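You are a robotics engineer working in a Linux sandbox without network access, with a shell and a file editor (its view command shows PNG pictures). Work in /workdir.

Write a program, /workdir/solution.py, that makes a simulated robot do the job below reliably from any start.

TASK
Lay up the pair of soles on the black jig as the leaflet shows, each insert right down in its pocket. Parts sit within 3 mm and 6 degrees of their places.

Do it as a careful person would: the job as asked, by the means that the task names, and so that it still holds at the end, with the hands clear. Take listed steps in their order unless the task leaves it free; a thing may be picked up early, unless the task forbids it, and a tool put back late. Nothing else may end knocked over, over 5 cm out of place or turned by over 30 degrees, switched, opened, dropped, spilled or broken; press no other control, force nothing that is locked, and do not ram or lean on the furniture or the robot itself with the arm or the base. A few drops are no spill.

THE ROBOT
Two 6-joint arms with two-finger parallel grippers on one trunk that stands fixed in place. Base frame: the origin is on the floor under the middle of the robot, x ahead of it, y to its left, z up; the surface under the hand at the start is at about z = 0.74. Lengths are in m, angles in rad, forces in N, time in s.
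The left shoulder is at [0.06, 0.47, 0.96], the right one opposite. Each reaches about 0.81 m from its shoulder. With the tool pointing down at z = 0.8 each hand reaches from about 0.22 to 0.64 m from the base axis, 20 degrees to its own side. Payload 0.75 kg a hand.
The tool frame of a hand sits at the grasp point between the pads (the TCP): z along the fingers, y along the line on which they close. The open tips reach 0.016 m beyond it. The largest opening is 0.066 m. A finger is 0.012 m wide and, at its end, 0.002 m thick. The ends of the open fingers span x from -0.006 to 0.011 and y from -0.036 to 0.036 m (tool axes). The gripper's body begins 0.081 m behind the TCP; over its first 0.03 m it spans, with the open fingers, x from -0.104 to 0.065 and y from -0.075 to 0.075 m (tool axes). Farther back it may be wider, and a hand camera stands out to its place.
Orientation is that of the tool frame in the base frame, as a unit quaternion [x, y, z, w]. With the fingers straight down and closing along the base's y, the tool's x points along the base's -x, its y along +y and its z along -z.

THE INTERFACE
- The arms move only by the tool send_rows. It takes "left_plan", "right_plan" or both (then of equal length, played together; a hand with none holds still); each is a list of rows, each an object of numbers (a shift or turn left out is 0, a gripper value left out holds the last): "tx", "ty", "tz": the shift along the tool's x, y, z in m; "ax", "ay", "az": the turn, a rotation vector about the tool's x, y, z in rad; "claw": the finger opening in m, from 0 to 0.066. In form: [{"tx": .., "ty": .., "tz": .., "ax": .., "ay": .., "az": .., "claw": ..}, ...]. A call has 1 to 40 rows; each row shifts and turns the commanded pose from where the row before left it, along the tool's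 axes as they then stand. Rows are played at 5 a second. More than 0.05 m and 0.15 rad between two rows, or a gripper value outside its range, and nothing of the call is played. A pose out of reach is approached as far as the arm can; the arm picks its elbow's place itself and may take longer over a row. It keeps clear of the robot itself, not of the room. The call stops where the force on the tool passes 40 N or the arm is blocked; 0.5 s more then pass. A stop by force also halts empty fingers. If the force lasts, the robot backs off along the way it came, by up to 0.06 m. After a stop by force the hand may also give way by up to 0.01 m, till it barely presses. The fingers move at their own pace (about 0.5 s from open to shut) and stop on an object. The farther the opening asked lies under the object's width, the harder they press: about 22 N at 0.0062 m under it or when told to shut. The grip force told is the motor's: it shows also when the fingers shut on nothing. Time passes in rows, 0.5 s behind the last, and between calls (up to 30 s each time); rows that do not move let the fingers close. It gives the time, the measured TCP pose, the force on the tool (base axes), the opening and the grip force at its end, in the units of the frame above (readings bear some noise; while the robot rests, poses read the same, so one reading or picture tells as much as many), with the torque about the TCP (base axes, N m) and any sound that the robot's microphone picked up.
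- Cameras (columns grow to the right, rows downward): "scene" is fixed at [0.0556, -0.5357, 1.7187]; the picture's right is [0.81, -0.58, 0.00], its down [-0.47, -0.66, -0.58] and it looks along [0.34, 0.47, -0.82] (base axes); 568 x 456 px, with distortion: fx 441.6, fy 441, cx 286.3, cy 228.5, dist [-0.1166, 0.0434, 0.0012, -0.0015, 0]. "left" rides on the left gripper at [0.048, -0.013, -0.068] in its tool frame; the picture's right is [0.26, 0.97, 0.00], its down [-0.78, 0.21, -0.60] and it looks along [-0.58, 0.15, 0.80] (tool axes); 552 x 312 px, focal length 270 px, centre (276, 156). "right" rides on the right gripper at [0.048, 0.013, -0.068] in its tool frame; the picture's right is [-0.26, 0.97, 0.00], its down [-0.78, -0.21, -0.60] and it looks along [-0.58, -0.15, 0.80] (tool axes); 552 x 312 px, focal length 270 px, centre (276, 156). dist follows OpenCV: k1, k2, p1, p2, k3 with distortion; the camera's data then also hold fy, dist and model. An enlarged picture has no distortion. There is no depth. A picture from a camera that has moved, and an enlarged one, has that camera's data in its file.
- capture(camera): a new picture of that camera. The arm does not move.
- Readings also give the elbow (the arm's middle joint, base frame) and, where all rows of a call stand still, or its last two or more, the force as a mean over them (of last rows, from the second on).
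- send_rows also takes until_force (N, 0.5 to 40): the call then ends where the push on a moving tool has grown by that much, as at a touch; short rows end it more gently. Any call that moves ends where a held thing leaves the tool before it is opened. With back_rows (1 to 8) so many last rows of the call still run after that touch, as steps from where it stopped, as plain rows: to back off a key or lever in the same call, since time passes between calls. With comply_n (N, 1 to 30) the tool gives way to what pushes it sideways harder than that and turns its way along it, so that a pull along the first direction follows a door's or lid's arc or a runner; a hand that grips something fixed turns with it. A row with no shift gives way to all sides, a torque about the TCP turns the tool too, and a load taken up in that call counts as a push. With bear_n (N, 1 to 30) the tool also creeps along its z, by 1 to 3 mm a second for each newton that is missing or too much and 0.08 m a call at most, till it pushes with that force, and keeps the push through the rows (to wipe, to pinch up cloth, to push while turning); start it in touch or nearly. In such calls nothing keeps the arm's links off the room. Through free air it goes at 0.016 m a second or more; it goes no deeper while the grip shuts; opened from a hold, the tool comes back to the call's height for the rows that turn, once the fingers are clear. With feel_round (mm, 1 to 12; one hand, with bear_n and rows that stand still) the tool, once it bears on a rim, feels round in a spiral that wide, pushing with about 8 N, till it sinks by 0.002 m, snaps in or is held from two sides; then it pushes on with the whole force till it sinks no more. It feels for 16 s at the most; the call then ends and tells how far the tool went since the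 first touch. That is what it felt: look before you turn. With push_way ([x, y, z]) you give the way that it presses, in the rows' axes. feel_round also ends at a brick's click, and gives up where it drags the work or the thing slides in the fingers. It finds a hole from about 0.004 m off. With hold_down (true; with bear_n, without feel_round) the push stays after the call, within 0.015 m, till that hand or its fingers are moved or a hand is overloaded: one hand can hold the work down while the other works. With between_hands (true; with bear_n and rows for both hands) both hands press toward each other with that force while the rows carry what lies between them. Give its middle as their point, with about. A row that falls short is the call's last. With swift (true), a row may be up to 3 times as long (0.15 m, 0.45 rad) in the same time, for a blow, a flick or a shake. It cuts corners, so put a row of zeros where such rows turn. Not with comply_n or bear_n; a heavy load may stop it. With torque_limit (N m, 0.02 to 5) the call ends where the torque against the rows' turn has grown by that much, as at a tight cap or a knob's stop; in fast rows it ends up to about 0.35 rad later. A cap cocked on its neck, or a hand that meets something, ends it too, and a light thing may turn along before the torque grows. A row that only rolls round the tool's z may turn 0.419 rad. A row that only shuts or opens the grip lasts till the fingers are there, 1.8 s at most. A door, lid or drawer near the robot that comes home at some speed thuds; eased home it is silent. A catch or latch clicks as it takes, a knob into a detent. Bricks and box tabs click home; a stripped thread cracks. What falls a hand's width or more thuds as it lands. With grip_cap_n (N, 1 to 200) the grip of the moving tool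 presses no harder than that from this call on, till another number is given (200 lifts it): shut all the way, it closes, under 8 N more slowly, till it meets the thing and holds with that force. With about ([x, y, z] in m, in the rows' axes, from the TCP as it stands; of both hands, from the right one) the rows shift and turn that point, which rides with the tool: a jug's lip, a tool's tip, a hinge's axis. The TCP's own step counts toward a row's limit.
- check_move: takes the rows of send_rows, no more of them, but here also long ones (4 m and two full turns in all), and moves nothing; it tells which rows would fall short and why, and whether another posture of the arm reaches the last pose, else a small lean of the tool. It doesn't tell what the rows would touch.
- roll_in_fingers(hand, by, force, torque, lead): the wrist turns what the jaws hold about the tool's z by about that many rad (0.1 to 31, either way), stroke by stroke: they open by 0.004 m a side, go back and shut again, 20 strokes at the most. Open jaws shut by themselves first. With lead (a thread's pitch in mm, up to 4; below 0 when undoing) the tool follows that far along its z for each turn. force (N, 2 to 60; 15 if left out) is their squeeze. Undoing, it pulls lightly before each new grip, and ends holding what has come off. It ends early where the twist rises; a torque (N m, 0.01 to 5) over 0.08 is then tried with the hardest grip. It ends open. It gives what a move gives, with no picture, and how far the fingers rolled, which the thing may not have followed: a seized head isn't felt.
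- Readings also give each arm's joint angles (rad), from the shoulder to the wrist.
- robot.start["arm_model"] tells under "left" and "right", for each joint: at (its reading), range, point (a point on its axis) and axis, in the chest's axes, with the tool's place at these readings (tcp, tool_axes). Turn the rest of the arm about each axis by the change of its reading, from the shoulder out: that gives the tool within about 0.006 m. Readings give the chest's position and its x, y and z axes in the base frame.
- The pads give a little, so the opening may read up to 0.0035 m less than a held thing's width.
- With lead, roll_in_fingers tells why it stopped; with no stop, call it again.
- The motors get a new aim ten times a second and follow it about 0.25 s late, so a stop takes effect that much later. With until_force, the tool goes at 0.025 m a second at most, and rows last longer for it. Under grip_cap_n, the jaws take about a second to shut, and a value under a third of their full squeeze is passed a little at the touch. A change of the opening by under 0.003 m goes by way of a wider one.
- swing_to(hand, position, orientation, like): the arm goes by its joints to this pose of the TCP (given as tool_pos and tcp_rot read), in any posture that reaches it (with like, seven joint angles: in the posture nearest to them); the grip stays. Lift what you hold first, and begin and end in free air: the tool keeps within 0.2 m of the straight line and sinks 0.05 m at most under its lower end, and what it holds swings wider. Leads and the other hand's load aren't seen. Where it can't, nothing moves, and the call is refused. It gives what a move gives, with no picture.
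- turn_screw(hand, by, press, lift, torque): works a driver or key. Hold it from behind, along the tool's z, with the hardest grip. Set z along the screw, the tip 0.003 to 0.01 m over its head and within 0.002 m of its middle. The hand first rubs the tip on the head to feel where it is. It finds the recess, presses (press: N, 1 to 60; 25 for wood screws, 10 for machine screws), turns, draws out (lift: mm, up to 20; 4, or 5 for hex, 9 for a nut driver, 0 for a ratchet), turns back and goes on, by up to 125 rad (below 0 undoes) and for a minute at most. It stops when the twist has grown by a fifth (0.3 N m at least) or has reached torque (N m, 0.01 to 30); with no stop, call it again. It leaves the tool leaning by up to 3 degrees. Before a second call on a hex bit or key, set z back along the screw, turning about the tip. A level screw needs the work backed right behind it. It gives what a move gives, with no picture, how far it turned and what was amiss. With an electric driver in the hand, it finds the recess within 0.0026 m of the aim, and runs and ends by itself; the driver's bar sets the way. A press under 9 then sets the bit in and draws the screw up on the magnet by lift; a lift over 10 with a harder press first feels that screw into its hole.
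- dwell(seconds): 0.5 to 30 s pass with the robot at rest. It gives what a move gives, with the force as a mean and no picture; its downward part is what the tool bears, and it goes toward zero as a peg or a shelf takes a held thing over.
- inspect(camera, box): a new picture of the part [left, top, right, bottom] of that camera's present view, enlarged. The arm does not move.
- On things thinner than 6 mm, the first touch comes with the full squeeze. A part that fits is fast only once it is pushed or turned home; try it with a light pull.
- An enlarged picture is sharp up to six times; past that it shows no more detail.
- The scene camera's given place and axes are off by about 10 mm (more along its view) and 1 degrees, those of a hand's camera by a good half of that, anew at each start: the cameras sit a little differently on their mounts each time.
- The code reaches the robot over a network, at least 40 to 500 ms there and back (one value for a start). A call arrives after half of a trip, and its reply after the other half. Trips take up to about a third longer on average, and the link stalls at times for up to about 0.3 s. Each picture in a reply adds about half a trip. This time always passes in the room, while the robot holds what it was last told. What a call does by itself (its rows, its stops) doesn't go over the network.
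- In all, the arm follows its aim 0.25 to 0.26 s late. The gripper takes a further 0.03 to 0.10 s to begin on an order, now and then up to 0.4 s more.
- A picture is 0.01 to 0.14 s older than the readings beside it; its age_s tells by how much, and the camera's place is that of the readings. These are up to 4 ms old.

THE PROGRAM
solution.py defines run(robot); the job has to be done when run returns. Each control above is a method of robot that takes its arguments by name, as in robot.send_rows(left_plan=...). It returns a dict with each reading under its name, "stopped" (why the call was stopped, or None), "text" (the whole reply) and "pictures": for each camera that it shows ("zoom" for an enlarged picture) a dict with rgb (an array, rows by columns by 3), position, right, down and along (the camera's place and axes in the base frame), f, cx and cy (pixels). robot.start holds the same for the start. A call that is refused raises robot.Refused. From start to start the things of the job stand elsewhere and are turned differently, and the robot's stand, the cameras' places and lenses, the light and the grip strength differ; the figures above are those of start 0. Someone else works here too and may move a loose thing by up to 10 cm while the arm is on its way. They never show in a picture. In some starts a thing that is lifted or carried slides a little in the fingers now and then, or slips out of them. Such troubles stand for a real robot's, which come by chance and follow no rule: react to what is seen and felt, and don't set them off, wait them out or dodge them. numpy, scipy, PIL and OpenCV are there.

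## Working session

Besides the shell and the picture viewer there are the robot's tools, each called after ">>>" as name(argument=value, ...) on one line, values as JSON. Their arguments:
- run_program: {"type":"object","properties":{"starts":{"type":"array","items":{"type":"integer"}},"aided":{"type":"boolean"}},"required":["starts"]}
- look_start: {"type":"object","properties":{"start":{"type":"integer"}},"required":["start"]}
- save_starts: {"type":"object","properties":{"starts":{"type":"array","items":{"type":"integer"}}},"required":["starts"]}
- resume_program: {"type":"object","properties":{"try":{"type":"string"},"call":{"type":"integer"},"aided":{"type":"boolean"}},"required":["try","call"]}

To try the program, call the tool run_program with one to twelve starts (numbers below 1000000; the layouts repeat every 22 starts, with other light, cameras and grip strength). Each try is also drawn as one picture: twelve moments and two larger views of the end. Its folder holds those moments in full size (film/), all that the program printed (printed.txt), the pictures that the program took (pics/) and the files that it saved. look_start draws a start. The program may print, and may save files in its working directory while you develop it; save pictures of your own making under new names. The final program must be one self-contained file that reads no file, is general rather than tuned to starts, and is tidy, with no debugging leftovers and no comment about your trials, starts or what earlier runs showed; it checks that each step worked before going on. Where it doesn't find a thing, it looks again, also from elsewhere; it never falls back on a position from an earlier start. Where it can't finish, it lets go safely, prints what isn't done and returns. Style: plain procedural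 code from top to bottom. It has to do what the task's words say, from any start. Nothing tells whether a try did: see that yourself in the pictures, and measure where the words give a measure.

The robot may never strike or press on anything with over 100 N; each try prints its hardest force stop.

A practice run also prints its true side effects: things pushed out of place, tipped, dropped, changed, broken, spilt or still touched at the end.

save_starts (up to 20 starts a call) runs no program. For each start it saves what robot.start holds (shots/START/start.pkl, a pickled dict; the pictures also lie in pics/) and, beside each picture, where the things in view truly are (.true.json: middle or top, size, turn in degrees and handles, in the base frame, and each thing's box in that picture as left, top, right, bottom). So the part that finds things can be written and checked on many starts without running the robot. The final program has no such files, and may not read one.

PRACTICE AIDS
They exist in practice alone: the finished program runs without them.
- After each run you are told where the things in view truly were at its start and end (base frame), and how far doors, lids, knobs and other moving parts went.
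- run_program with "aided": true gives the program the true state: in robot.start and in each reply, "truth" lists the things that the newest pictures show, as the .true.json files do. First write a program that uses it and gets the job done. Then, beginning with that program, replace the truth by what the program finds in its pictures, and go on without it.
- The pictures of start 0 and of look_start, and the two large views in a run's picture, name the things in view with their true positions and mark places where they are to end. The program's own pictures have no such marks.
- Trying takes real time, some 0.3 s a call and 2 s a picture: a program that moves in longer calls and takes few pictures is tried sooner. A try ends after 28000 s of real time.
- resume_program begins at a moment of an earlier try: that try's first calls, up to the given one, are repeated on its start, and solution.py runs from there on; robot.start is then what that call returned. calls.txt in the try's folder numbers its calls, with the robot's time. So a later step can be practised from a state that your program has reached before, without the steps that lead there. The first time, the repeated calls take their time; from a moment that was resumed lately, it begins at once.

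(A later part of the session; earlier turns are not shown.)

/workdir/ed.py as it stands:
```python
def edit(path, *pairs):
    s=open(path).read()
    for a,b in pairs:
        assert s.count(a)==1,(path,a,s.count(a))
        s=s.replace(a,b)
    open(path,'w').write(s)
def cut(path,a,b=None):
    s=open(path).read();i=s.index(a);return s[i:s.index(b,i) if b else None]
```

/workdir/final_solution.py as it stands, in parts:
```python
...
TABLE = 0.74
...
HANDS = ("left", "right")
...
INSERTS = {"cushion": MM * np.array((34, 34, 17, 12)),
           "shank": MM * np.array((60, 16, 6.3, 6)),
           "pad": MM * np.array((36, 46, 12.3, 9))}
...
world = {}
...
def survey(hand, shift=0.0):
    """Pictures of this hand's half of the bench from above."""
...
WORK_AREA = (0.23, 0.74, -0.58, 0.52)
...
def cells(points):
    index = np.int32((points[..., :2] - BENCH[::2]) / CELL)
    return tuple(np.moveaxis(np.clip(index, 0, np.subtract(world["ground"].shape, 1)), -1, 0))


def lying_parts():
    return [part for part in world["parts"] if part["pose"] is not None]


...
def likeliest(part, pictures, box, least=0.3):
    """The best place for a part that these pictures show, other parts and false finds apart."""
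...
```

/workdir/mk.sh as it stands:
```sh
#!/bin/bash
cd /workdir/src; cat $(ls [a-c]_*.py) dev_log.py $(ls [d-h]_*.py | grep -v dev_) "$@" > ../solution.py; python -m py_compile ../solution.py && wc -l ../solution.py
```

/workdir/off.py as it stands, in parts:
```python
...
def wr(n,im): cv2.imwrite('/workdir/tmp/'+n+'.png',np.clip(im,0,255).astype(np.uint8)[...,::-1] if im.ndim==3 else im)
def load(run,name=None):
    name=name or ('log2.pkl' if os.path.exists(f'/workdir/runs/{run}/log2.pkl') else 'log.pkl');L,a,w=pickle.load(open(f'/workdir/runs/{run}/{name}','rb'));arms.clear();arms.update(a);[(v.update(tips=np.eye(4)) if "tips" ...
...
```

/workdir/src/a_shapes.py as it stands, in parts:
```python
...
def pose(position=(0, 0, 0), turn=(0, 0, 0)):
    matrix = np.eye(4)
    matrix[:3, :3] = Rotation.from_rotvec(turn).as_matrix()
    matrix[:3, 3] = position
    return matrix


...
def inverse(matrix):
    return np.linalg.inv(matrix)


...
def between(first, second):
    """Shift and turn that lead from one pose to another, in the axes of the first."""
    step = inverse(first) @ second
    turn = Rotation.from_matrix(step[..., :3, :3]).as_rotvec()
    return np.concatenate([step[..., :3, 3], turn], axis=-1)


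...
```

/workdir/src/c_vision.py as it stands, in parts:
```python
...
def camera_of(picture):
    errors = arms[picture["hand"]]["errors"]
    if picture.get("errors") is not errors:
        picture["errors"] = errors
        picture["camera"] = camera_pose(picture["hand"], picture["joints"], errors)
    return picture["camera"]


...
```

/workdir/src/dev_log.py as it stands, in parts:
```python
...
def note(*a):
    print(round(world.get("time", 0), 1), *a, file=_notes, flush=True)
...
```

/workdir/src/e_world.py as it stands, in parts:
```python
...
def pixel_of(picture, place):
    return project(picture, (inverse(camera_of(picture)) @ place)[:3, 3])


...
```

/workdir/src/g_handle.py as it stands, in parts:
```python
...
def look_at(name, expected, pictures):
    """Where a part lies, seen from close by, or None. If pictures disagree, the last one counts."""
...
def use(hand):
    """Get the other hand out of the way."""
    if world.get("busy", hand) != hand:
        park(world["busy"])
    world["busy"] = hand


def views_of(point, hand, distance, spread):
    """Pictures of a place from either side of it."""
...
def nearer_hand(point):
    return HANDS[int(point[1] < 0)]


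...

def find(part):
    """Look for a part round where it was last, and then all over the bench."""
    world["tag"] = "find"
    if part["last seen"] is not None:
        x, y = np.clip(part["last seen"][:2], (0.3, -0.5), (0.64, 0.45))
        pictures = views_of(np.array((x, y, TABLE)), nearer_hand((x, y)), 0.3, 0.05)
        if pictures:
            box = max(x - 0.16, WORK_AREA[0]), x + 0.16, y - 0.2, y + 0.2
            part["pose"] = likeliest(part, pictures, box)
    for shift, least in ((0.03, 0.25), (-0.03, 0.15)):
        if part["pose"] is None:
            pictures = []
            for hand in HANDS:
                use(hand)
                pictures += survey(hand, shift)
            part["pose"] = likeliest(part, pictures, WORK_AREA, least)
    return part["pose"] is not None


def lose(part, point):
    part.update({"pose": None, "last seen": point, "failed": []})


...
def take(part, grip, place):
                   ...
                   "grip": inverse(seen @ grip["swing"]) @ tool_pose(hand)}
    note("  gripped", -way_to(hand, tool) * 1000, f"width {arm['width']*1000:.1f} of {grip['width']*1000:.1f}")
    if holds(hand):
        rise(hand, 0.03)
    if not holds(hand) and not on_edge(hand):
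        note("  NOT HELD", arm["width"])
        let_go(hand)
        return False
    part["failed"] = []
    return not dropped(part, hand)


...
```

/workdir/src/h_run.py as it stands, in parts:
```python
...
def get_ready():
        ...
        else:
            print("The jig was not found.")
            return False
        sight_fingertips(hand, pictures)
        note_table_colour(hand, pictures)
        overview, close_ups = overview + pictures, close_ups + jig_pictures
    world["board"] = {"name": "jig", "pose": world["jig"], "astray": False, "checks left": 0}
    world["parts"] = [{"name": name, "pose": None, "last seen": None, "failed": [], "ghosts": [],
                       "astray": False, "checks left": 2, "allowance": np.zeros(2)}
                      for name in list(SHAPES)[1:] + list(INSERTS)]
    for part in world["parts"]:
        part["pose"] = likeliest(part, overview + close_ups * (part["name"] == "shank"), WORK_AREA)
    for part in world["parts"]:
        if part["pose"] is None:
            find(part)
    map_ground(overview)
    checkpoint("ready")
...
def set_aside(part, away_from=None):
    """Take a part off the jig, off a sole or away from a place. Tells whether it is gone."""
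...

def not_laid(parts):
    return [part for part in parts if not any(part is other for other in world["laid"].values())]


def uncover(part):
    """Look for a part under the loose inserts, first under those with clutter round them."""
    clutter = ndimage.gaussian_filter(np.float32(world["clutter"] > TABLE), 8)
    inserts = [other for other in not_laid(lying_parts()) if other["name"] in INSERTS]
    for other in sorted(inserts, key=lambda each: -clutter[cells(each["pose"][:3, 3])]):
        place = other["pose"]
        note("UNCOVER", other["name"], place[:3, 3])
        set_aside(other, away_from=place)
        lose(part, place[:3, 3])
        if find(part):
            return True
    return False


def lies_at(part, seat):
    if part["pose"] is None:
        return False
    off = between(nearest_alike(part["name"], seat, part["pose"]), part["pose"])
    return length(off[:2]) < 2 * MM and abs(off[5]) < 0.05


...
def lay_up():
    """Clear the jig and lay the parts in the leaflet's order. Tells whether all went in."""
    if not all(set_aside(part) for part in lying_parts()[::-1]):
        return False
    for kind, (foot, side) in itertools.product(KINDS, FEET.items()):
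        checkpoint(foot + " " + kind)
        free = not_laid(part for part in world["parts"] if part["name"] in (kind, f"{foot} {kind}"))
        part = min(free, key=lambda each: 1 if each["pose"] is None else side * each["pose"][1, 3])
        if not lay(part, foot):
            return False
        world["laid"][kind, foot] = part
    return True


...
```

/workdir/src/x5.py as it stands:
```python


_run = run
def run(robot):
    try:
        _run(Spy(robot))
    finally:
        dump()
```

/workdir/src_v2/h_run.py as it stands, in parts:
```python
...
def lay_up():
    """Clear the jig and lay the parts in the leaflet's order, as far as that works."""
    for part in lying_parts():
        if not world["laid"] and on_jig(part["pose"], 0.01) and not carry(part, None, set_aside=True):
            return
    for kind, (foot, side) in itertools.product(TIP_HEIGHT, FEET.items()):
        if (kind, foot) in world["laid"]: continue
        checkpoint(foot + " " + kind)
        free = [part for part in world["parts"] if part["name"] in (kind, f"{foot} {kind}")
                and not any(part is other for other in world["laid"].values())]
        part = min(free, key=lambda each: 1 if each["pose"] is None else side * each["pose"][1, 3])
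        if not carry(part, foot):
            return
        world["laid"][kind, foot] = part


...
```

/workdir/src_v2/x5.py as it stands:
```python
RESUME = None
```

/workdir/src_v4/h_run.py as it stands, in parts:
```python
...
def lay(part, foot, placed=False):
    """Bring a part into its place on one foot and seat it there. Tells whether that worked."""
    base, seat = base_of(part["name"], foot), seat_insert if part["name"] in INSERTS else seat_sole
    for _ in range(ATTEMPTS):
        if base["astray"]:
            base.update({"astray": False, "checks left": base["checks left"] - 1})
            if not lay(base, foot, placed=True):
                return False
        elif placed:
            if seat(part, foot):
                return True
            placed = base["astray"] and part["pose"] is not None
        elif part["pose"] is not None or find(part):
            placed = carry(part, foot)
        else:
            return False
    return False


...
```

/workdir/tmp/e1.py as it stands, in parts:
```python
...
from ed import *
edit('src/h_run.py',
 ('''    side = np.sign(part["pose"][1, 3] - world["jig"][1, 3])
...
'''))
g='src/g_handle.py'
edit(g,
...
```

View /workdir/runs/039_start17/film.png

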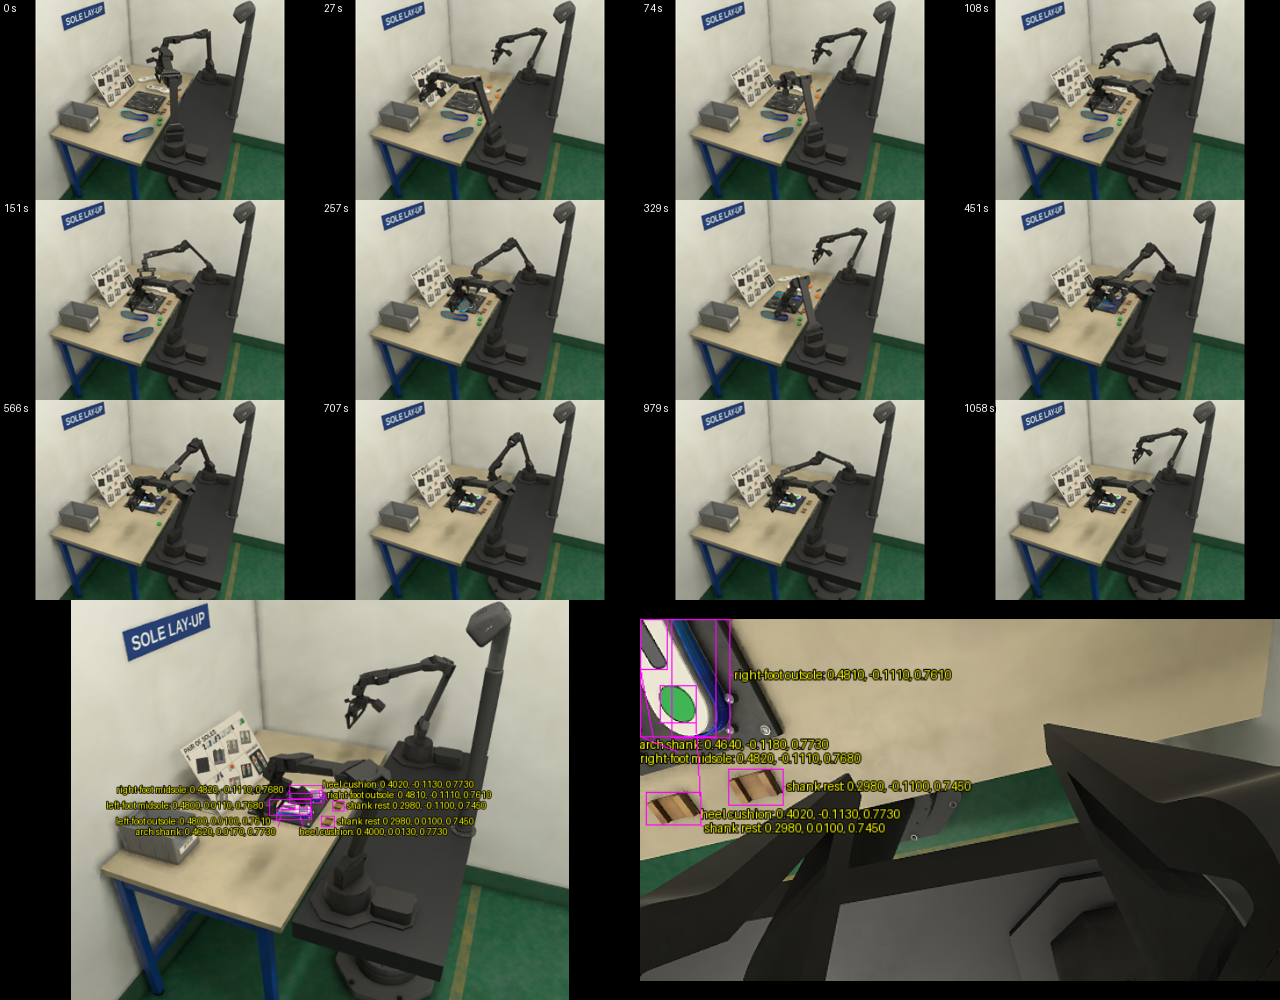

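```bash
cd /workdir && python - <<'EOF'
from ed import *
old=cut('src/g_handle.py','def find(part):','def lose(')
edit('src/g_handle.py',
(old,'''def look_round(part, point):
    """Look for a part round a point. Tells whether it was found."""
    world["tag"] = "find"
    x, y = np.clip(point[:2], (0.3, -0.5), (0.64, 0.45))
    pictures = views_of(np.array((x, y, TABLE)), nearer_hand((x, y)), 0.3, 0.05)
    if pictures:
        box = max(x - 0.16, WORK_AREA[0]), x + 0.16, y - 0.2, y + 0.2
        part["pose"] = likeliest(part, pictures, box)
    return part["pose"] is not None


def look_all_over(part, shift, least):
    """Look for a part all over the bench, from shifted viewpoints. Tells whether it was found."""
    world["tag"] = "find"
    pictures = []
    for hand in HANDS:
        use(hand)
        pictures += survey(hand, shift)
    part["pose"] = likeliest(part, pictures, WORK_AREA, least)
    return part["pose"] is not None


'''),
('''    part["failed"] = []
    return not dropped''','''    part.update(failed=[], lifted=True)
    return not dropped'''))
old=cut('src/h_run.py','def uncover(part):','def lies_at(')
edit('src/h_run.py',
(old,'''def uncover(part):
    """Look for a part under the untouched inserts, first under those with clutter round them."""
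    clutter = ndimage.gaussian_filter(np.float32(world["clutter"] > TABLE), 8)
    inserts = [(other, other["pose"]) for other in lying_parts()
               if other["name"] in INSERTS and not (other["lifted"] or part["lifted"])]
    for other, place in sorted(inserts, key=lambda each: -clutter[cells(each[1][:3, 3])]):
        note("UNCOVER", other["name"], place[:3, 3])
        if set_aside(other, away_from=place) and look_round(part, place[:3, 3]):
            return True
    return False


def find(part):
    """Look for a part where it was last, all over, under others, and then for faint signs of it."""
    return (part["last seen"] is not None and look_round(part, part["last seen"])
            or look_all_over(part, 0.03, 0.25) or uncover(part) or look_all_over(part, -0.03, 0.15))


'''),
('''def not_laid(parts):
    return [part for part in parts if not any(part is other for other in world["laid"].values())]


''',''),
('''        free = not_laid(part for part in world["parts"] if part["name"] in (kind, f"{foot} {kind}"))
''','''        free = [part for part in world["parts"] if part["name"] in (kind, f"{foot} {kind}")
                and not any(part is other for other in world["laid"].values())]
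'''),
('''        if part["pose"] is None:
            find(part)
''','''        if part["pose"] is None:
            look_all_over(part, -0.03, 0.25)
'''),
('''"astray": False, "checks left": 2, "allowance": np.zeros(2)}''','''"lifted": False, "astray": False, "checks left": 2, "allowance": np.zeros(2)}'''))
EOF
python final.py; ./mk.sh x5.py; sed -n '/^def carry/,/^def lay_up/p' final_solution.py
```

```text
1933 lines
2025 ../solution.py
def carry(part, foot):
    """Move a part one step toward its place on a foot, or with no foot out of the way.

    Tells whether it was let go in its place."""
    if propped(part, part["pose"]):
        gauge_roll(part)
    side = np.sign(part["pose"][1, 3] - world["jig"][1, 3])
    target = seat_of(part["name"], foot) if foot else world["jig"] @ pose((0, 0.05 * side, 0.03))
    step = plan(part, target, clearing=not foot)
    if step is None or len(part["failed"]) >= GRIP_ATTEMPTS:
        drag(part)
        return False
    grip, start, end, last = step
    if not take(part, grip, start):
        return False
    if last:
        return insert(part, grip["hand"], foot, end)
    lay_down(part, grip["hand"], end)
    return False


def set_aside(part, away_from=None):
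    """Take a part off the jig, off a sole or away from a place. Tells whether it is gone."""
    for _ in range(ATTEMPTS):
        if part["pose"] is None and not find(part):
            return True
        on_sole = part["name"] in INSERTS and soles_under(part, part["pose"][:3, 3])
        near = away_from is not None and gap(part["pose"], away_from) < CLEAR_OF / 2
        if not (on_jig(part["pose"], 0.01) or on_sole or near):
            return True
        carry(part, None)
    return False


def uncover(part):
    """Look for a part under the untouched inserts, first under those with clutter round them."""
    clutter = ndimage.gaussian_filter(np.float32(world["clutter"] > TABLE), 8)
    inserts = [(other, other["pose"]) for other in lying_parts()
               if other["name"] in INSERTS and not (other["lifted"] or part["lifted"])]
    for other, place in sorted(inserts, key=lambda each: -clutter[cells(each[1][:3, 3])]):
        if set_aside(other, away_from=place) and look_round(part, place[:3, 3]):
            return True
    return False


def find(part):
    """Look for a part where it was last, all over, under others, and then for faint signs of it."""
    return (part["last seen"] is not None and look_round(part, part["last seen"])
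            or look_all_over(part, 0.03, 0.25) or uncover(part) or look_all_over(part, -0.03, 0.15))


def lies_at(part, seat):
    if part["pose"] is None:
        return False
    off = between(nearest_alike(part["name"], seat, part["pose"]), part["pose"])
    return length(off[:2]) < 2 * MM and abs(off[5]) < 0.05


def lay(part, foot, placed=False):
    """Bring a part into its place on one foot and seat it there. Tells whether that worked."""
    base, seat = base_of(part["name"], foot), seat_insert if part["name"] in INSERTS else seat_sole
    for _ in range(ATTEMPTS):
        if base["astray"]:
            base.update({"astray": False, "checks left": base["checks left"] - 1})
            if not lay(base, foot, placed=True):
                return False
        elif placed:
            if seat(part, foot):
                return True
            placed = base["astray"] and part["pose"] is not None
        elif part["pose"] is not None or find(part) or uncover(part):
            placed = carry(part, foot) or lies_at(part, seat_of(part["name"], foot))
        else:
            return False
    return False


def lay_up():
```

```bash
cd /workdir && python - <<'EOF'
from ed import *
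edit('src/h_run.py',(' or find(part) or uncover(part):',' or find(part):'))
EOF
python final.py; ./mk.sh x5.py
```

```text
1933 lines
2025 ../solution.py
```

>>> run_program(starts=[55,33,17,21], aided=true)

```text
start 55: the program ran to its end; ended at 1668 s after 822 calls; force stops 1, the hardest at 40 N; side effects: none; picture: runs/040_start55/film.png
truly, at the start (base frame, m): left-foot outsole middle [0.596, 0.137, 0.749], turned -163.0 degrees; left-foot midsole middle [0.553, -0.288, 0.752], turned -177.0 degrees; heel cushion middle [0.408, 0.141, 0.746], turned -82.0 degrees; arch shank middle [0.329, -0.205, 0.743], turned -84.0 degrees; forefoot pad middle [0.352, -0.207, 0.748], turned -44.0 degrees; right-foot outsole middle [0.54, 0.342, 0.749], turned -27.0 degrees; right-foot midsole middle [0.59, -0.436, 0.752], turned -173.0 degrees; heel cushion middle [0.386, 0.303, 0.746], turned 80.0 degrees; arch shank middle [0.456, -0.103, 0.755], turned -100.0 degrees; forefoot pad middle [0.366, -0.384, 0.744], turned 86.0 degrees; shank rest middle [0.348, 0.01, 0.745], turned -90.0 degrees; shank rest middle [0.348, -0.11, 0.745], turned -90.0 degrees
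truly, at the end (base frame, m): left-foot outsole middle [0.532, 0.01, 0.761], turned 0.0 degrees; left-foot midsole middle [0.532, 0.01, 0.768], turned 1.0 degrees; heel cushion middle [0.452, -0.113, 0.773], turned -128.0 degrees; arch shank middle [0.514, 0.017, 0.773], turned -179.0 degrees; forefoot pad middle [0.583, 0.01, 0.768], turned -180.0 degrees; right-foot outsole middle [0.531, -0.111, 0.761], turned 0.0 degrees; right-foot midsole middle [0.531, -0.111, 0.768], turned 0.0 degrees; arch shank middle [0.514, -0.119, 0.773], turned -180.0 degrees; forefoot pad middle [0.582, -0.112, 0.768], turned -1.0 degrees; shank rest middle [0.348, -0.11, 0.745], turned -90.0 degrees; shank rest middle [0.348, 0.01, 0.745], turned -90.0 degrees

start 33: the program ran to its end; ended at 1450 s after 777 calls; force stops 0; side effects: none; picture: runs/040_start33/film.png
truly, at the start (base frame, m): left-foot outsole middle [0.596, 0.137, 0.749], turned -163.0 degrees; left-foot midsole middle [0.553, -0.288, 0.752], turned -177.0 degrees; heel cushion middle [0.408, 0.141, 0.746], turned -82.0 degrees; arch shank middle [0.329, -0.205, 0.743], turned -84.0 degrees; forefoot pad middle [0.352, -0.207, 0.748], turned -44.0 degrees; right-foot outsole middle [0.54, 0.342, 0.749], turned -27.0 degrees; right-foot midsole middle [0.59, -0.436, 0.752], turned -173.0 degrees; heel cushion middle [0.386, 0.303, 0.746], turned 80.0 degrees; arch shank middle [0.456, -0.103, 0.755], turned -100.0 degrees; forefoot pad middle [0.366, -0.384, 0.744], turned 86.0 degrees; shank rest middle [0.348, 0.01, 0.745], turned -90.0 degrees; shank rest middle [0.348, -0.11, 0.745], turned -90.0 degrees
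truly, at the end (base frame, m): left-foot outsole middle [0.531, 0.01, 0.761], turned 1.0 degrees; left-foot midsole middle [0.531, 0.01, 0.768], turned 1.0 degrees; heel cushion middle [0.451, -0.114, 0.773], turned 21.0 degrees; arch shank middle [0.513, 0.016, 0.773], turned -179.0 degrees; forefoot pad middle [0.582, 0.01, 0.768], turned -179.0 degrees; right-foot outsole middle [0.531, -0.111, 0.761], turned 0.0 degrees; right-foot midsole middle [0.531, -0.112, 0.768], turned 1.0 degrees; heel cushion middle [0.452, 0.01, 0.773], turned 45.0 degrees; arch shank middle [0.513, -0.12, 0.773], turned -179.0 degrees; forefoot pad middle [0.581, -0.111, 0.768], turned 1.0 degrees; shank rest middle [0.348, -0.11, 0.745], turned -90.0 degrees; shank rest middle [0.348, 0.01, 0.745], turned -90.0 degrees

start 17: the program ran to its end; ended at 997 s after 538 calls; force stops 0; side effects: none; picture: runs/040_start17/film.png
truly, at the start (base frame, m): left-foot outsole middle [0.482, 0.158, 0.749], turned 2.0 degrees; left-foot midsole middle [0.453, -0.265, 0.752], turned -178.0 degrees; heel cushion middle [0.271, 0.175, 0.746], turned 80.0 degrees; arch shank middle [0.286, -0.328, 0.743], turned 65.0 degrees; forefoot pad middle [0.265, -0.225, 0.744], turned 34.0 degrees; right-foot outsole middle [0.356, 0.332, 0.749], turned -130.0 degrees; right-foot midsole middle [0.613, -0.417, 0.752], turned 38.0 degrees; heel cushion middle [0.286, 0.12, 0.746], turned 3.0 degrees; arch shank middle [0.322, 0.05, 0.749], turned -17.0 degrees; forefoot pad middle [0.382, -0.355, 0.744], turned 135.0 degrees; shank rest middle [0.298, -0.11, 0.745], turned -90.0 degrees; shank rest middle [0.298, 0.01, 0.745], turned -90.0 degrees
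truly, at the end (base frame, m): left-foot outsole middle [0.481, 0.012, 0.761], turned 0.0 degrees; left-foot midsole middle [0.482, 0.011, 0.768], turned 0.0 degrees; heel cushion middle [0.402, 0.013, 0.773], turned -35.0 degrees; arch shank middle [0.462, -0.119, 0.773], turned 180.0 degrees; forefoot pad middle [0.531, 0.011, 0.768], turned 0.0 degrees; right-foot outsole middle [0.48, -0.112, 0.761], turned 0.0 degrees; right-foot midsole middle [0.48, -0.111, 0.768], turned 0.0 degrees; heel cushion middle [0.4, -0.112, 0.773], turned -101.0 degrees; arch shank middle [0.463, 0.019, 0.773], turned -180.0 degrees; shank rest middle [0.298, -0.11, 0.745], turned -90.0 degrees; shank rest middle [0.298, 0.01, 0.745], turned -90.0 degrees

start 21: the program ran to its end; ended at 1747 s after 837 calls; force stops 0; side effects: none; picture: runs/040_start21/film.png
truly, at the start (base frame, m): left-foot outsole middle [0.555, 0.174, 0.749], turned 4.0 degrees; left-foot midsole middle [0.539, -0.283, 0.752], turned 166.0 degrees; heel cushion middle [0.388, 0.206, 0.746], turned -160.0 degrees; arch shank middle [0.537, -0.194, 0.743], turned 6.0 degrees; forefoot pad middle [0.352, -0.283, 0.744], turned 154.0 degrees; right-foot outsole middle [0.513, 0.347, 0.749], turned 22.0 degrees; right-foot midsole middle [0.458, -0.481, 0.752], turned -130.0 degrees; heel cushion middle [0.386, 0.14, 0.746], turned 140.0 degrees; arch shank middle [0.343, -0.172, 0.754], turned 47.0 degrees; forefoot pad middle [0.316, -0.374, 0.744], turned 88.0 degrees; shank rest middle [0.298, 0.01, 0.745], turned -90.0 degrees; shank rest middle [0.298, -0.11, 0.745], turned -90.0 degrees
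truly, at the end (base frame, m): left-foot outsole middle [0.481, 0.012, 0.761], turned 0.0 degrees; left-foot midsole middle [0.481, 0.011, 0.768], turned 0.0 degrees; heel cushion middle [0.402, 0.013, 0.773], turned 88.0 degrees; arch shank middle [0.464, -0.116, 0.773], turned 0.0 degrees; forefoot pad middle [0.304, -0.2, 0.744], turned -160.0 degrees; right-foot outsole middle [0.482, -0.11, 0.761], turned 0.0 degrees; right-foot midsole middle [0.482, -0.109, 0.768], turned 0.0 degrees; heel cushion middle [0.403, -0.11, 0.773], turned 54.0 degrees; arch shank middle [0.343, -0.172, 0.754], turned 47.0 degrees; forefoot pad middle [0.389, -0.257, 0.744], turned 0.0 degrees; shank rest middle [0.298, -0.11, 0.745], turned -90.0 degrees; shank rest middle [0.298, 0.01, 0.745], turned -90.0 degrees
Not done: the left shank is not in its place.
Not done: the right pad is not in its place.
Not done: the left pad is not in its place.
```

```bash
cd /workdir; grep -nE "likeliest shank|CHECKPOINT|UNCOVER|look shank|plan shank|gauge" runs/040_start21/notes.txt | cut -c1-200; echo; grep -B14 -A14 -E "CALL" runs/040_start55/notes.txt | cut -c1-220 | head -90; ls -la runs/040_start21/log.pkl
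```

```text
11:146.1 likeliest shank [0.73, 0.34, 0.3, 0.25] [array([ 0.5358, -0.1975,  0.74  ])]
14:146.1 likeliest shank [0.3, 0.21, 0.2, 0.14] [False]
16:229.2 likeliest shank [0.31, 0.25, 0.22, 0.09] [array([ 0.3429, -0.1738,  0.74  ])]
17:229.2 CHECKPOINT 99 ready
18:229.2 plan shank right cost 5.3 take 0.0 hold 7 0.00 lean 0.42 False [ 0.29 -0.24  0.74] 3.14
19:238.2   look shank 1 [(np.float64(0.62), np.float64(0.98), True), (np.float64(0.62), np.float64(0.98), True)]
20:241.3   look shank 2 [(np.float64(0.51), np.float64(1.88), True), (np.float64(0.56), np.float64(1.96), True), (np.float64(0.51), np.float64(1.9), True)]
23:253.4   gauge [np.float32(0.014141278), np.float32(0.0035128857)] 1.8193835448751632 0.5208333333333334 [  0.   0.  10. 373. 210. -40.] {'centre': [0.343, -0.172, 0.754], 'yaw': 47.0, 'tilt': 28, '
24:253.4 plan shank right cost 5.0 take 0.0 hold 0 0.00 lean 0.42 False [ 0.29 -0.24  0.74] 3.14
25:260.7   look shank 1 [(np.float64(0.47), np.float64(0.31), True)]
26:280.4 likeliest shank [0.38, 0.3, 0.23, 0.08] [array([ 0.3421, -0.1728,  0.74  ])]
27:280.4 plan shank right cost 5.3 take 0.0 hold 7 0.00 lean 0.42 False [ 0.29 -0.24  0.74] 3.14
28:289.5   look shank 1 [(np.float64(0.6), np.float64(1.0), True), (np.float64(0.6), np.float64(1.0), True)]
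29:292.6   look shank 2 [(np.float64(0.55), np.float64(2.0), True), (np.float64(0.59), np.float64(2.0), True), (np.float64(0.59), np.float64(2.0), True)]
32:304.6   gauge [np.float32(0.013312651), np.float32(0.0037956613)] 1.8806486901489357 0.6145833333333334 [  1.   1.  11. 323. 337. -39.] {'centre': [0.343, -0.172, 0.754], 'yaw': 47.0, 'tilt': 28, '
33:304.6 plan shank right cost 5.0 take 0.0 hold 0 0.00 lean 0.42 False [ 0.29 -0.24  0.74] 3.14
34:311.4   look shank 1 [(np.float64(0.47), np.float64(0.31), True)]
35:331.1 likeliest shank [0.3, 0.22, 0.14, 0.05] [False]
36:387.2 likeliest shank [0.25, 0.2, 0.14, 0.14] [False]
37:387.2 UNCOVER shank [ 0.5358 -0.1975  0.74  ]
38:387.2 plan shank right cost 4.8 take 0.0 hold 0 0.00 lean 0.42 False [ 0.61 -0.24  0.74] 0.0
39:393.5   look shank 1 [(np.float64(1.0), np.float64(1.0), True), (np.float64(1.0), np.float64(1.0), True)]
40:396.8   look shank 2 [(np.float64(0.99), np.float64(2.0), True), (np.float64(0.99), np.float64(2.0), True), (np.float64(0.99), np.float64(2.0), True)]
46:451.5 likeliest shank [0.3] [False]
47:451.5 UNCOVER cushion [0.3865 0.1371 0.74  ]
56:507.4 likeliest shank [0.3] [False]
57:507.4 UNCOVER pad [ 0.351  -0.2834  0.74  ]
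67:588.4 likeliest shank [0.3, 0.2, 0.14, 0.07] [False]
68:588.4 UNCOVER cushion [0.3877 0.2051 0.74  ]
77:646.5 likeliest shank [0.3, 0.16] [False]
78:646.5 UNCOVER pad [ 0.3158 -0.3767  0.74  ]
87:716.0 likeliest shank [0.3, 0.2, 0.18] [False]
88:771.5 likeliest shank [0.17, 0.15, 0.13, 0.09] [array([ 0.348 , -0.1577,  0.74  ])]
89:771.5 plan shank right cost 12.5 take 6.3 hold 20 0.00 lean 0.61 False [ 0.31 -0.26  0.74] 3.14
90:779.1   look shank 1 [(np.float64(0.27), np.float64(1.0), False), (np.float64(0.73), np.float64(1.0), True)]
91:782.2   look shank 2 [(np.float64(0.64), np.float64(2.0), True), (np.float64(0.6), np.float64(2.0), True), (np.float64(0.66), np.float64(2.0), True)]
94:794.4   gauge [np.float32(0.013881033), np.float32(0.0038391994)] 1.9021317193673348 0.5 [  0.   0.   9. 350. 264. -47.] {'centre': [0.343, -0.172, 0.754], 'yaw': 47.0, 'tilt': 28, 'foot_top_z': [0
95:794.4 plan shank right cost 5.0 take 0.0 hold 0 0.00 lean 0.42 False [ 0.31 -0.26  0.74] 3.14
96:801.4   look shank 1 [(np.float64(0.53), np.float64(0.31), True)]
97:820.9 likeliest shank [0.3, 0.14, 0.09, 0.03] [False]
98:877.0 likeliest shank [0.25, 0.21, 0.13, 0.12] [False]
99:933.4 likeliest shank [0.15, 0.07, 0.05, 0.02] [False]
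100:933.4 CHECKPOINT 404 right outsole
131:1079.5 CHECKPOINT 476 left outsole
160:1186.1 CHECKPOINT 538 right midsole
180:1268.6 CHECKPOINT 583 left midsole
206:1390.0 CHECKPOINT 650 right cushion
222:1458.9 CHECKPOINT 684 left cushion
238:1514.2 CHECKPOINT 716 right shank
239:1514.2 plan shank right cost 0.0 take 0.0 hold 0 0.00 lean 0.42 True [ 0.4631 -0.1195  0.7694] -0.01
240:1522.0   look shank 1 [(np.float64(0.92), np.float64(1.0), True), (np.float64(0.94), np.float64(1.0), True)]
241:1525.1   look shank 2 [(np.float64(0.8), np.float64(2.0), True), (np.float64(0.81), np.float64(2.0), True), (np.float64(0.81), np.float64(2.0), True)]
263:1603.6 CHECKPOINT 769 left shank
264:1627.8 likeliest shank [0.3, 0.14, 0.09, 0.03] [False]
265:1683.8 likeliest shank [0.25, 0.13] [False]
266:1740.4 likeliest shank [0.15, 0.13, 0.07, 0.05] [False]

504.8   look right outsole 1 [(np.float64(0.94), np.float64(0.42), True)]
508.0   look right outsole 2 [(np.float64(0.93), np.float64(0.95), True)]
508.0     seen [   0.3737   -0.9804    1.0232 -102.6249  -16.7181   -1.3914] z 0.7395
521.1   down [ 2.0439  0.9094 -0.3585]
532.0   down [-1.9774 -4.0346 -2.7305]
543.1   down [-0.6034 -1.352  -2.6941]
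544.5   gripped [-0.2883 -0.4701 -1.8839] width 57.4 of 56.4
558.5   held fit 0.52 seen 0.25 [ 2.5988  1.1271 -0.5912 -0.0956 -9.2107 15.193 ]
562.1   held fit 0.67 seen 0.26 [ -0.3344   0.0459  -0.4457   3.3046 -23.727  -14.9215]
562.1   seat fit 0.96 seen 0.26 [ 0.0011  0.797   0.0003  0.     -0.      1.531 ]
567.3   over [-0.1233 -0.3598 13.0151 -4.2824 -7.471   2.1145]
569.4   in [-0.2514  0.1762  1.6676 -6.3522 -9.9037  7.6893] depth 0.0
580.4   look right outsole 2 [(np.float64(1.0), np.float64(1.29), True)]
580.4   CHECK right outsole False side 3.3 up 8.0 mean 4.4 {'centre': [0.529, -0.111, 0.765], 'yaw': 1.0, 'tilt': 2, 'foot_top_z': [0.751, 0.778]}
590.7 CALL 264 send_rows stopped in row 6 (right hand): the force on the tool passed its limit at 40 N (the readings are from after the stop); the commanded pose is now the measured one time_s: 590.7 left_tool_pos: [0.32
592.2   pressed [0.4194 1.2628 0.8087] [-3.5, -2.0, 4.6]
598.8   look right outsole 2 [(np.float64(0.98), np.float64(1.38), True)]
598.8   CHECK right outsole True side 1.9 up 1.5 mean 0.8 {'centre': [0.531, -0.111, 0.761], 'yaw': 1.0, 'tilt': 0, 'foot_top_z': [0.752, 0.771]}
598.8 CHECKPOINT 270 left outsole
598.8 plan left outsole left cost inf take inf hold -32 0.04 lean 0.15 True [0.5396 0.0058 0.752 ] -0.01
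618.9   look left outsole 2 [(np.float64(0.89), np.float64(1.34), True)]
618.9 DRAG left outsole [0.6045 0.1324 0.74  ] [-0.0212  0.0212  0.    ] [0.5567 0.1171 0.7439] {'centre': [0.596, 0.137, 0.749], 'yaw': -163.0, 'tilt': 0, 'foot_top_z': [0.74, 0.759]}
629.5   pressed [ 0.3433 -0.4778  0.298 ] [-17.2, 11.2, 15.0]
631.3   stroke [ 1.0491 -1.0709  0.4484] [14.9, -10.3, 4.6]
633.8   stroke [-10.7894   9.8237   0.503 ] [15.3, -10.8, 3.1]
635.7   stroke [-16.9612  15.3642   0.4039] [15.1, -10.8, 2.0]
637.3   stroke [-21.2737  20.063    0.445 ] [13.5, -9.9, 2.2]
663.6 likeliest left outsole [0.65, 0.3, 0.13, 0.11] [array([0.5889, 0.145 , 0.7394])]
663.6 plan left outsole left cost 5.3 take 0.1 hold -32 3.18 lean 0.61 False [0.53 0.19 0.74] 1.05
675.8   look left outsole 1 [(np.float64(0.88), np.float64(0.83), True)]
679.2   look left outsole 2 [(np.float64(0.91), np.float64(1.42), True)]
679.2     seen [ 0.7263 -0.7394  0.6144 -3.4117  7.3904  0.3686] z 0.7400
686.9   down [-2.8513  0.6616 -2.5   ]
697.8   down [-1.2053  0.0374 -3.0657]
699.3   gripped [-0.601  -0.9512 -3.267 ] width 57.5 of 56.4
702.1 CALL 310 send_rows stopped in row 6 (left hand): the held thing left the tool; the commanded pose is now the measured one time_s: 702.1 left_tool_pos: [0.6074, 0.1449, 0.78] left_tcp_rot: [0.94, 0.132, 0.308, -0.06
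702.1   NOT HELD 0.0
705.8 plan left outsole left cost 6.4 take 1.0 hold -32 3.18 lean 0.70 False [0.53 0.19 0.74] 1.05
708.3   look left outsole 1 [(np.float64(0.77), np.float64(0.66), True)]
711.7   look left outsole 2 [(np.float64(0.89), np.float64(1.25), True)]
711.7     seen [ 1.1736  3.0211 -1.3994 19.9191 11.8193  8.9024] z 0.7386
719.6   down [-1.0549  1.573  -0.0443]
721.2   gripped [-0.2388  0.1026  0.0253] width 56.8 of 56.4
733.9   held fit 0.88 seen 0.33 [  3.3108   1.0865  -0.8889 -10.3743 -28.0854 -23.1977]
742.9   laid [-1.4319  0.921   0.343  -1.4706 -2.6438 -1.0219]
746.5 plan left outsole left cost 0.3 take 0.0 hold -32 0.04 lean 0.52 True [0.5396 0.0058 0.752 ] -0.01
753.4   look left outsole 1 [(np.float64(0.71), np.float64(0.62), True)]
756.6   look left outsole 2 [(np.float64(0.86), np.float64(1.17), True)]
756.6     seen [ -2.7132  -2.2804  -0.4269 -12.9144  14.8552  20.3883] z 0.7396
764.6   down [-1.3135  2.2525 -2.729 ]
-rw-r--r-- 1 agent agent 164861702 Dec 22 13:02 runs/040_start21/log.pkl
```

```bash
cd /workdir && cat mont.py; cat > t64.py <<'EOF'
from off import *
import off
L=load('040_start21')
P=pose((0.3425,-0.175,0.753))
ims=[]
for i,p in enumerate(L):
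    if p['n']>404: break
    px=pixel_of(p,P)
    d=(inverse(camera_of(p))@P)[2,3]
    if d>0.02 and 10<px[0]<540 and 10<px[1]<300:
        r=int(0.05*p['focus']/d)
        im=cv2.getRectSubPix(p['rgb'],(2*r,2*r),tuple(map(float,px)))
        im=cv2.resize(im,(170,170),interpolation=cv2.INTER_CUBIC)
        cv2.putText(im,f"{i} {p['tag'][:9]} {d:.2f}",(2,12),0,.4,(255,0,0),1)
        ims.append(im)
print(len(ims))
ims=ims[:48]
while len(ims)%8: ims.append(ims[0]*0)
wr('a',np.vstack([np.hstack(ims[i:i+8]) for i in range(0,len(ims),8)]))
EOF
python t64.py
```

```text
import sys, cv2, numpy as np
def mont(ims, cols, scale=1.0):
    ims=[cv2.resize(i,None,fx=scale,fy=scale,interpolation=cv2.INTER_AREA if scale<1 else cv2.INTER_CUBIC) for i in ims]
    h=max(i.shape[0] for i in ims); w=max(i.shape[1] for i in ims)
    rows=(len(ims)+cols-1)//cols
    o=np.zeros((rows*h,cols*w,3),np.uint8)
    for k,i in enumerate(ims):
        if i.ndim==2: i=np.dstack([i]*3)
        o[k//cols*h:k//cols*h+i.shape[0],k%cols*w:k%cols*w+i.shape[1]]=i
    return o
if __name__=='__main__':
    out,cols,scale=sys.argv[1],int(sys.argv[2]),float(sys.argv[3])
    ims=[]
    for f in sys.argv[4:]:
        i=cv2.imread(f); cv2.putText(i,'/'.join(f.split('/')[-3::2])[-30:],(3,14),0,0.45,(0,0,255),1); ims.append(i)
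    cv2.imwrite(out,mont(ims,cols,scale))
81
```

View /workdir/tmp/a.png

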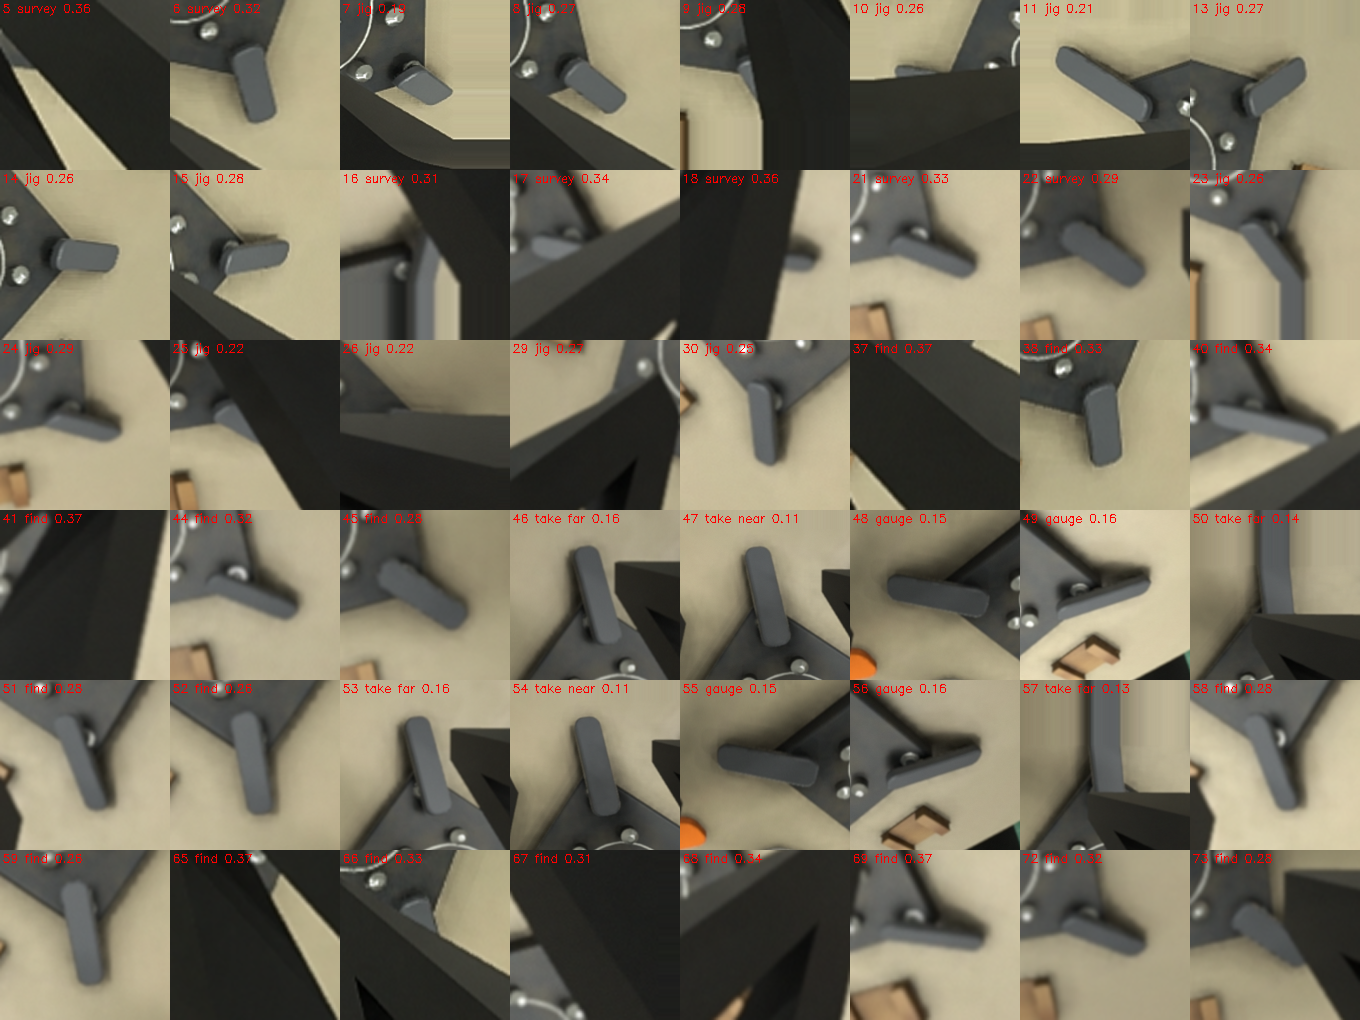

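>>> save_starts(starts=[11,12,13,14,15,16,17,18,19,20,21])

```text
shots/11: start.pkl, pics/000_scene.true.json, pics/000_right.true.json, pics/000_left.true.json
shots/12: start.pkl, pics/000_scene.true.json, pics/000_right.true.json, pics/000_left.true.json
shots/13: start.pkl, pics/000_scene.true.json, pics/000_right.true.json, pics/000_left.true.json
shots/14: start.pkl, pics/000_scene.true.json, pics/000_right.true.json, pics/000_left.true.json
shots/15: start.pkl, pics/000_scene.true.json, pics/000_right.true.json, pics/000_left.true.json
shots/16: start.pkl, pics/000_scene.true.json, pics/000_right.true.json, pics/000_left.true.json
shots/17: start.pkl, pics/000_scene.true.json, pics/000_right.true.json, pics/000_left.true.json
shots/18: start.pkl, pics/000_scene.true.json, pics/000_right.true.json, pics/000_left.true.json
shots/19: start.pkl, pics/000_scene.true.json, pics/000_right.true.json, pics/000_left.true.json
shots/20: start.pkl, pics/000_scene.true.json, pics/000_right.true.json, pics/000_left.true.json
shots/21: start.pkl, pics/000_scene.true.json, pics/000_right.true.json, pics/000_left.true.json
```

```bash
cd /workdir && grep -n "looks_of\|SHANK_ON_DARK\|SHANK_WITH_WALLS\|floor_under\|\"failed\"\|failed=" src/[a-h]_*.py; cat > t65.py <<'EOF'
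from off import *
import off,sys
L=load('040_start21')
off.note=lambda *a:print('   ',*a)
st=pickle.load(open('runs/040_start21/state99.pkl','rb'))[1]
world.update(st)
part=world['parts'][8]; part['pose']=None; part['ghosts']=[]
tags=[p['tag'] for p in L]
print('initial'); likeliest(part,L[:32],WORK_AREA)
i=32
while i<len(L) and L[i]['n']<404:
    j=i
    while j<len(L) and tags[j]==tags[i]: j+=1
    if tags[i]=='find':
        k=i
        if (j-i)%14==2: print('round',k); likeliest(part,L[k:k+2],(0.23,0.5,-0.37,0.03)); k+=2
        while k<j: print('all',k,j); likeliest(part,L[k:k+14],(0.23,0.5,-0.37,0.03)); k+=14
    if tags[i]=='take far' and i in (46,53):
        place=pose((0.3429,-0.1738,0.74),(0,0,0.82))
        s=look_at('shank',place,L[i:i+1]); print(between(place,s)*1000)
        s=look_at('shank',s,L[i:i+2]); print(between(place,s)*1000)
    i=j
EOF
python t65.py
```

```text
src/a_shapes.py:213:SHANK_ON_DARK = insert_shape("shank", BRIGHT, bevel=True)
src/a_shapes.py:214:SHANK_WITH_WALLS = shape(SHAPES["shank"]["outline"], INSERTS["shank"][3], [
src/e_world.py:19:def looks_of(name):
src/e_world.py:20:    return [SHAPES[name]] + [SHANK_ON_DARK] * (name == "shank")
src/e_world.py:37:    fits = [track(thing, expected, spread, pictures, reaches) for thing in looks_of(name)]
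src/e_world.py:246:def floor_under(part, place):
src/e_world.py:269:                afloat = abs(level - floor_under(part, place))
src/f_plan.py:245:            for failed, start in part["failed"]:
src/f_plan.py:303:    bumps = np.abs(heights[cells(swept)] - floor_under(part, place)) > 2 * MM
src/g_handle.py:50:        tilt_of(place) > 0.08 or place[2, 3] > floor_under(part, place) + 2.5 * MM)
src/g_handle.py:83:        fit = track(SHANK_WITH_WALLS, place, leeway("shank", 0.005, 0.004, 0.15, 0.1), pictures)
src/g_handle.py:111:    part.update({"pose": None, "last seen": point, "failed": []})
src/g_handle.py:231:    part["failed"].append((grip, place))
src/g_handle.py:251:        part["failed"].pop()
src/g_handle.py:273:    part.update(failed=[], lifted=True)
src/h_run.py:28:    world["parts"] = [{"name": name, "pose": None, "last seen": None, "failed": [], "ghosts": [],
src/h_run.py:50:    if step is None or len(part["failed"]) >= GRIP_ATTEMPTS:
initial
    likeliest shank [0.3, 0.21, 0.2, 0.14] [False]
all 32 46
    likeliest shank [0.31, 0.3, 0.22, 0.09] [array([ 0.3429, -0.1738,  0.74  ])]
      look shank 1 [(np.float64(0.62), np.float64(0.98), True), (np.float64(0.62), np.float64(0.98), True)]
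[  0.476    2.2743   3.7302   0.     -31.1806  63.3225]
      look shank 2 [(np.float64(0.51), np.float64(1.88), True), (np.float64(0.55), np.float64(1.96), True), (np.float64(0.51), np.float64(1.9), True)]
[   0.8947    1.1923    9.9501    9.4194 -210.7567   10.4374]
round 51
    likeliest shank [0.63, 0.39, 0.3, 0.14] [array([ 0.3421, -0.1728,  0.74  ])]
      look shank 1 [(np.float64(0.6), np.float64(1.0), True), (np.float64(0.6), np.float64(1.0), True)]
[  0.7591   2.5093   3.8861   0.0001 -31.9331  54.8258]
      look shank 2 [(np.float64(0.55), np.float64(2.0), True), (np.float64(0.59), np.float64(2.0), True), (np.float64(0.59), np.float64(2.0), True)]
[   0.7094    1.1342   11.7036   10.0894 -294.3754    0.7834]
round 58
    likeliest shank [0.62, 0.4, 0.3, 0.15] [array([ 0.3424, -0.1727,  0.74  ])]
all 60 74
    likeliest shank [0.3] [False]
round 77
    likeliest shank [0.3] [False]
round 82
    likeliest shank [0.3] [False]
round 87
    likeliest shank [0.55, 0.4, 0.3, 0.19] [array([ 0.3438, -0.1691,  0.74  ])]
round 92
    likeliest shank [0.3, 0.16] [False]
round 97
    likeliest shank [0.35, 0.3, 0.3, 0.2] [array([ 0.3442, -0.1659,  0.74  ])]
all 99 113
    likeliest shank [0.37, 0.3, 0.24, 0.17] [array([ 0.3433, -0.1738,  0.74  ])]
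round 118
    likeliest shank [0.67, 0.41, 0.3, 0.15] [array([ 0.3436, -0.1726,  0.74  ])]
all 120 148
    likeliest shank [0.3] [False]
all 134 148
    likeliest shank [0.31, 0.3, 0.22, 0.1] [array([ 0.3435, -0.1738,  0.74  ])]
```

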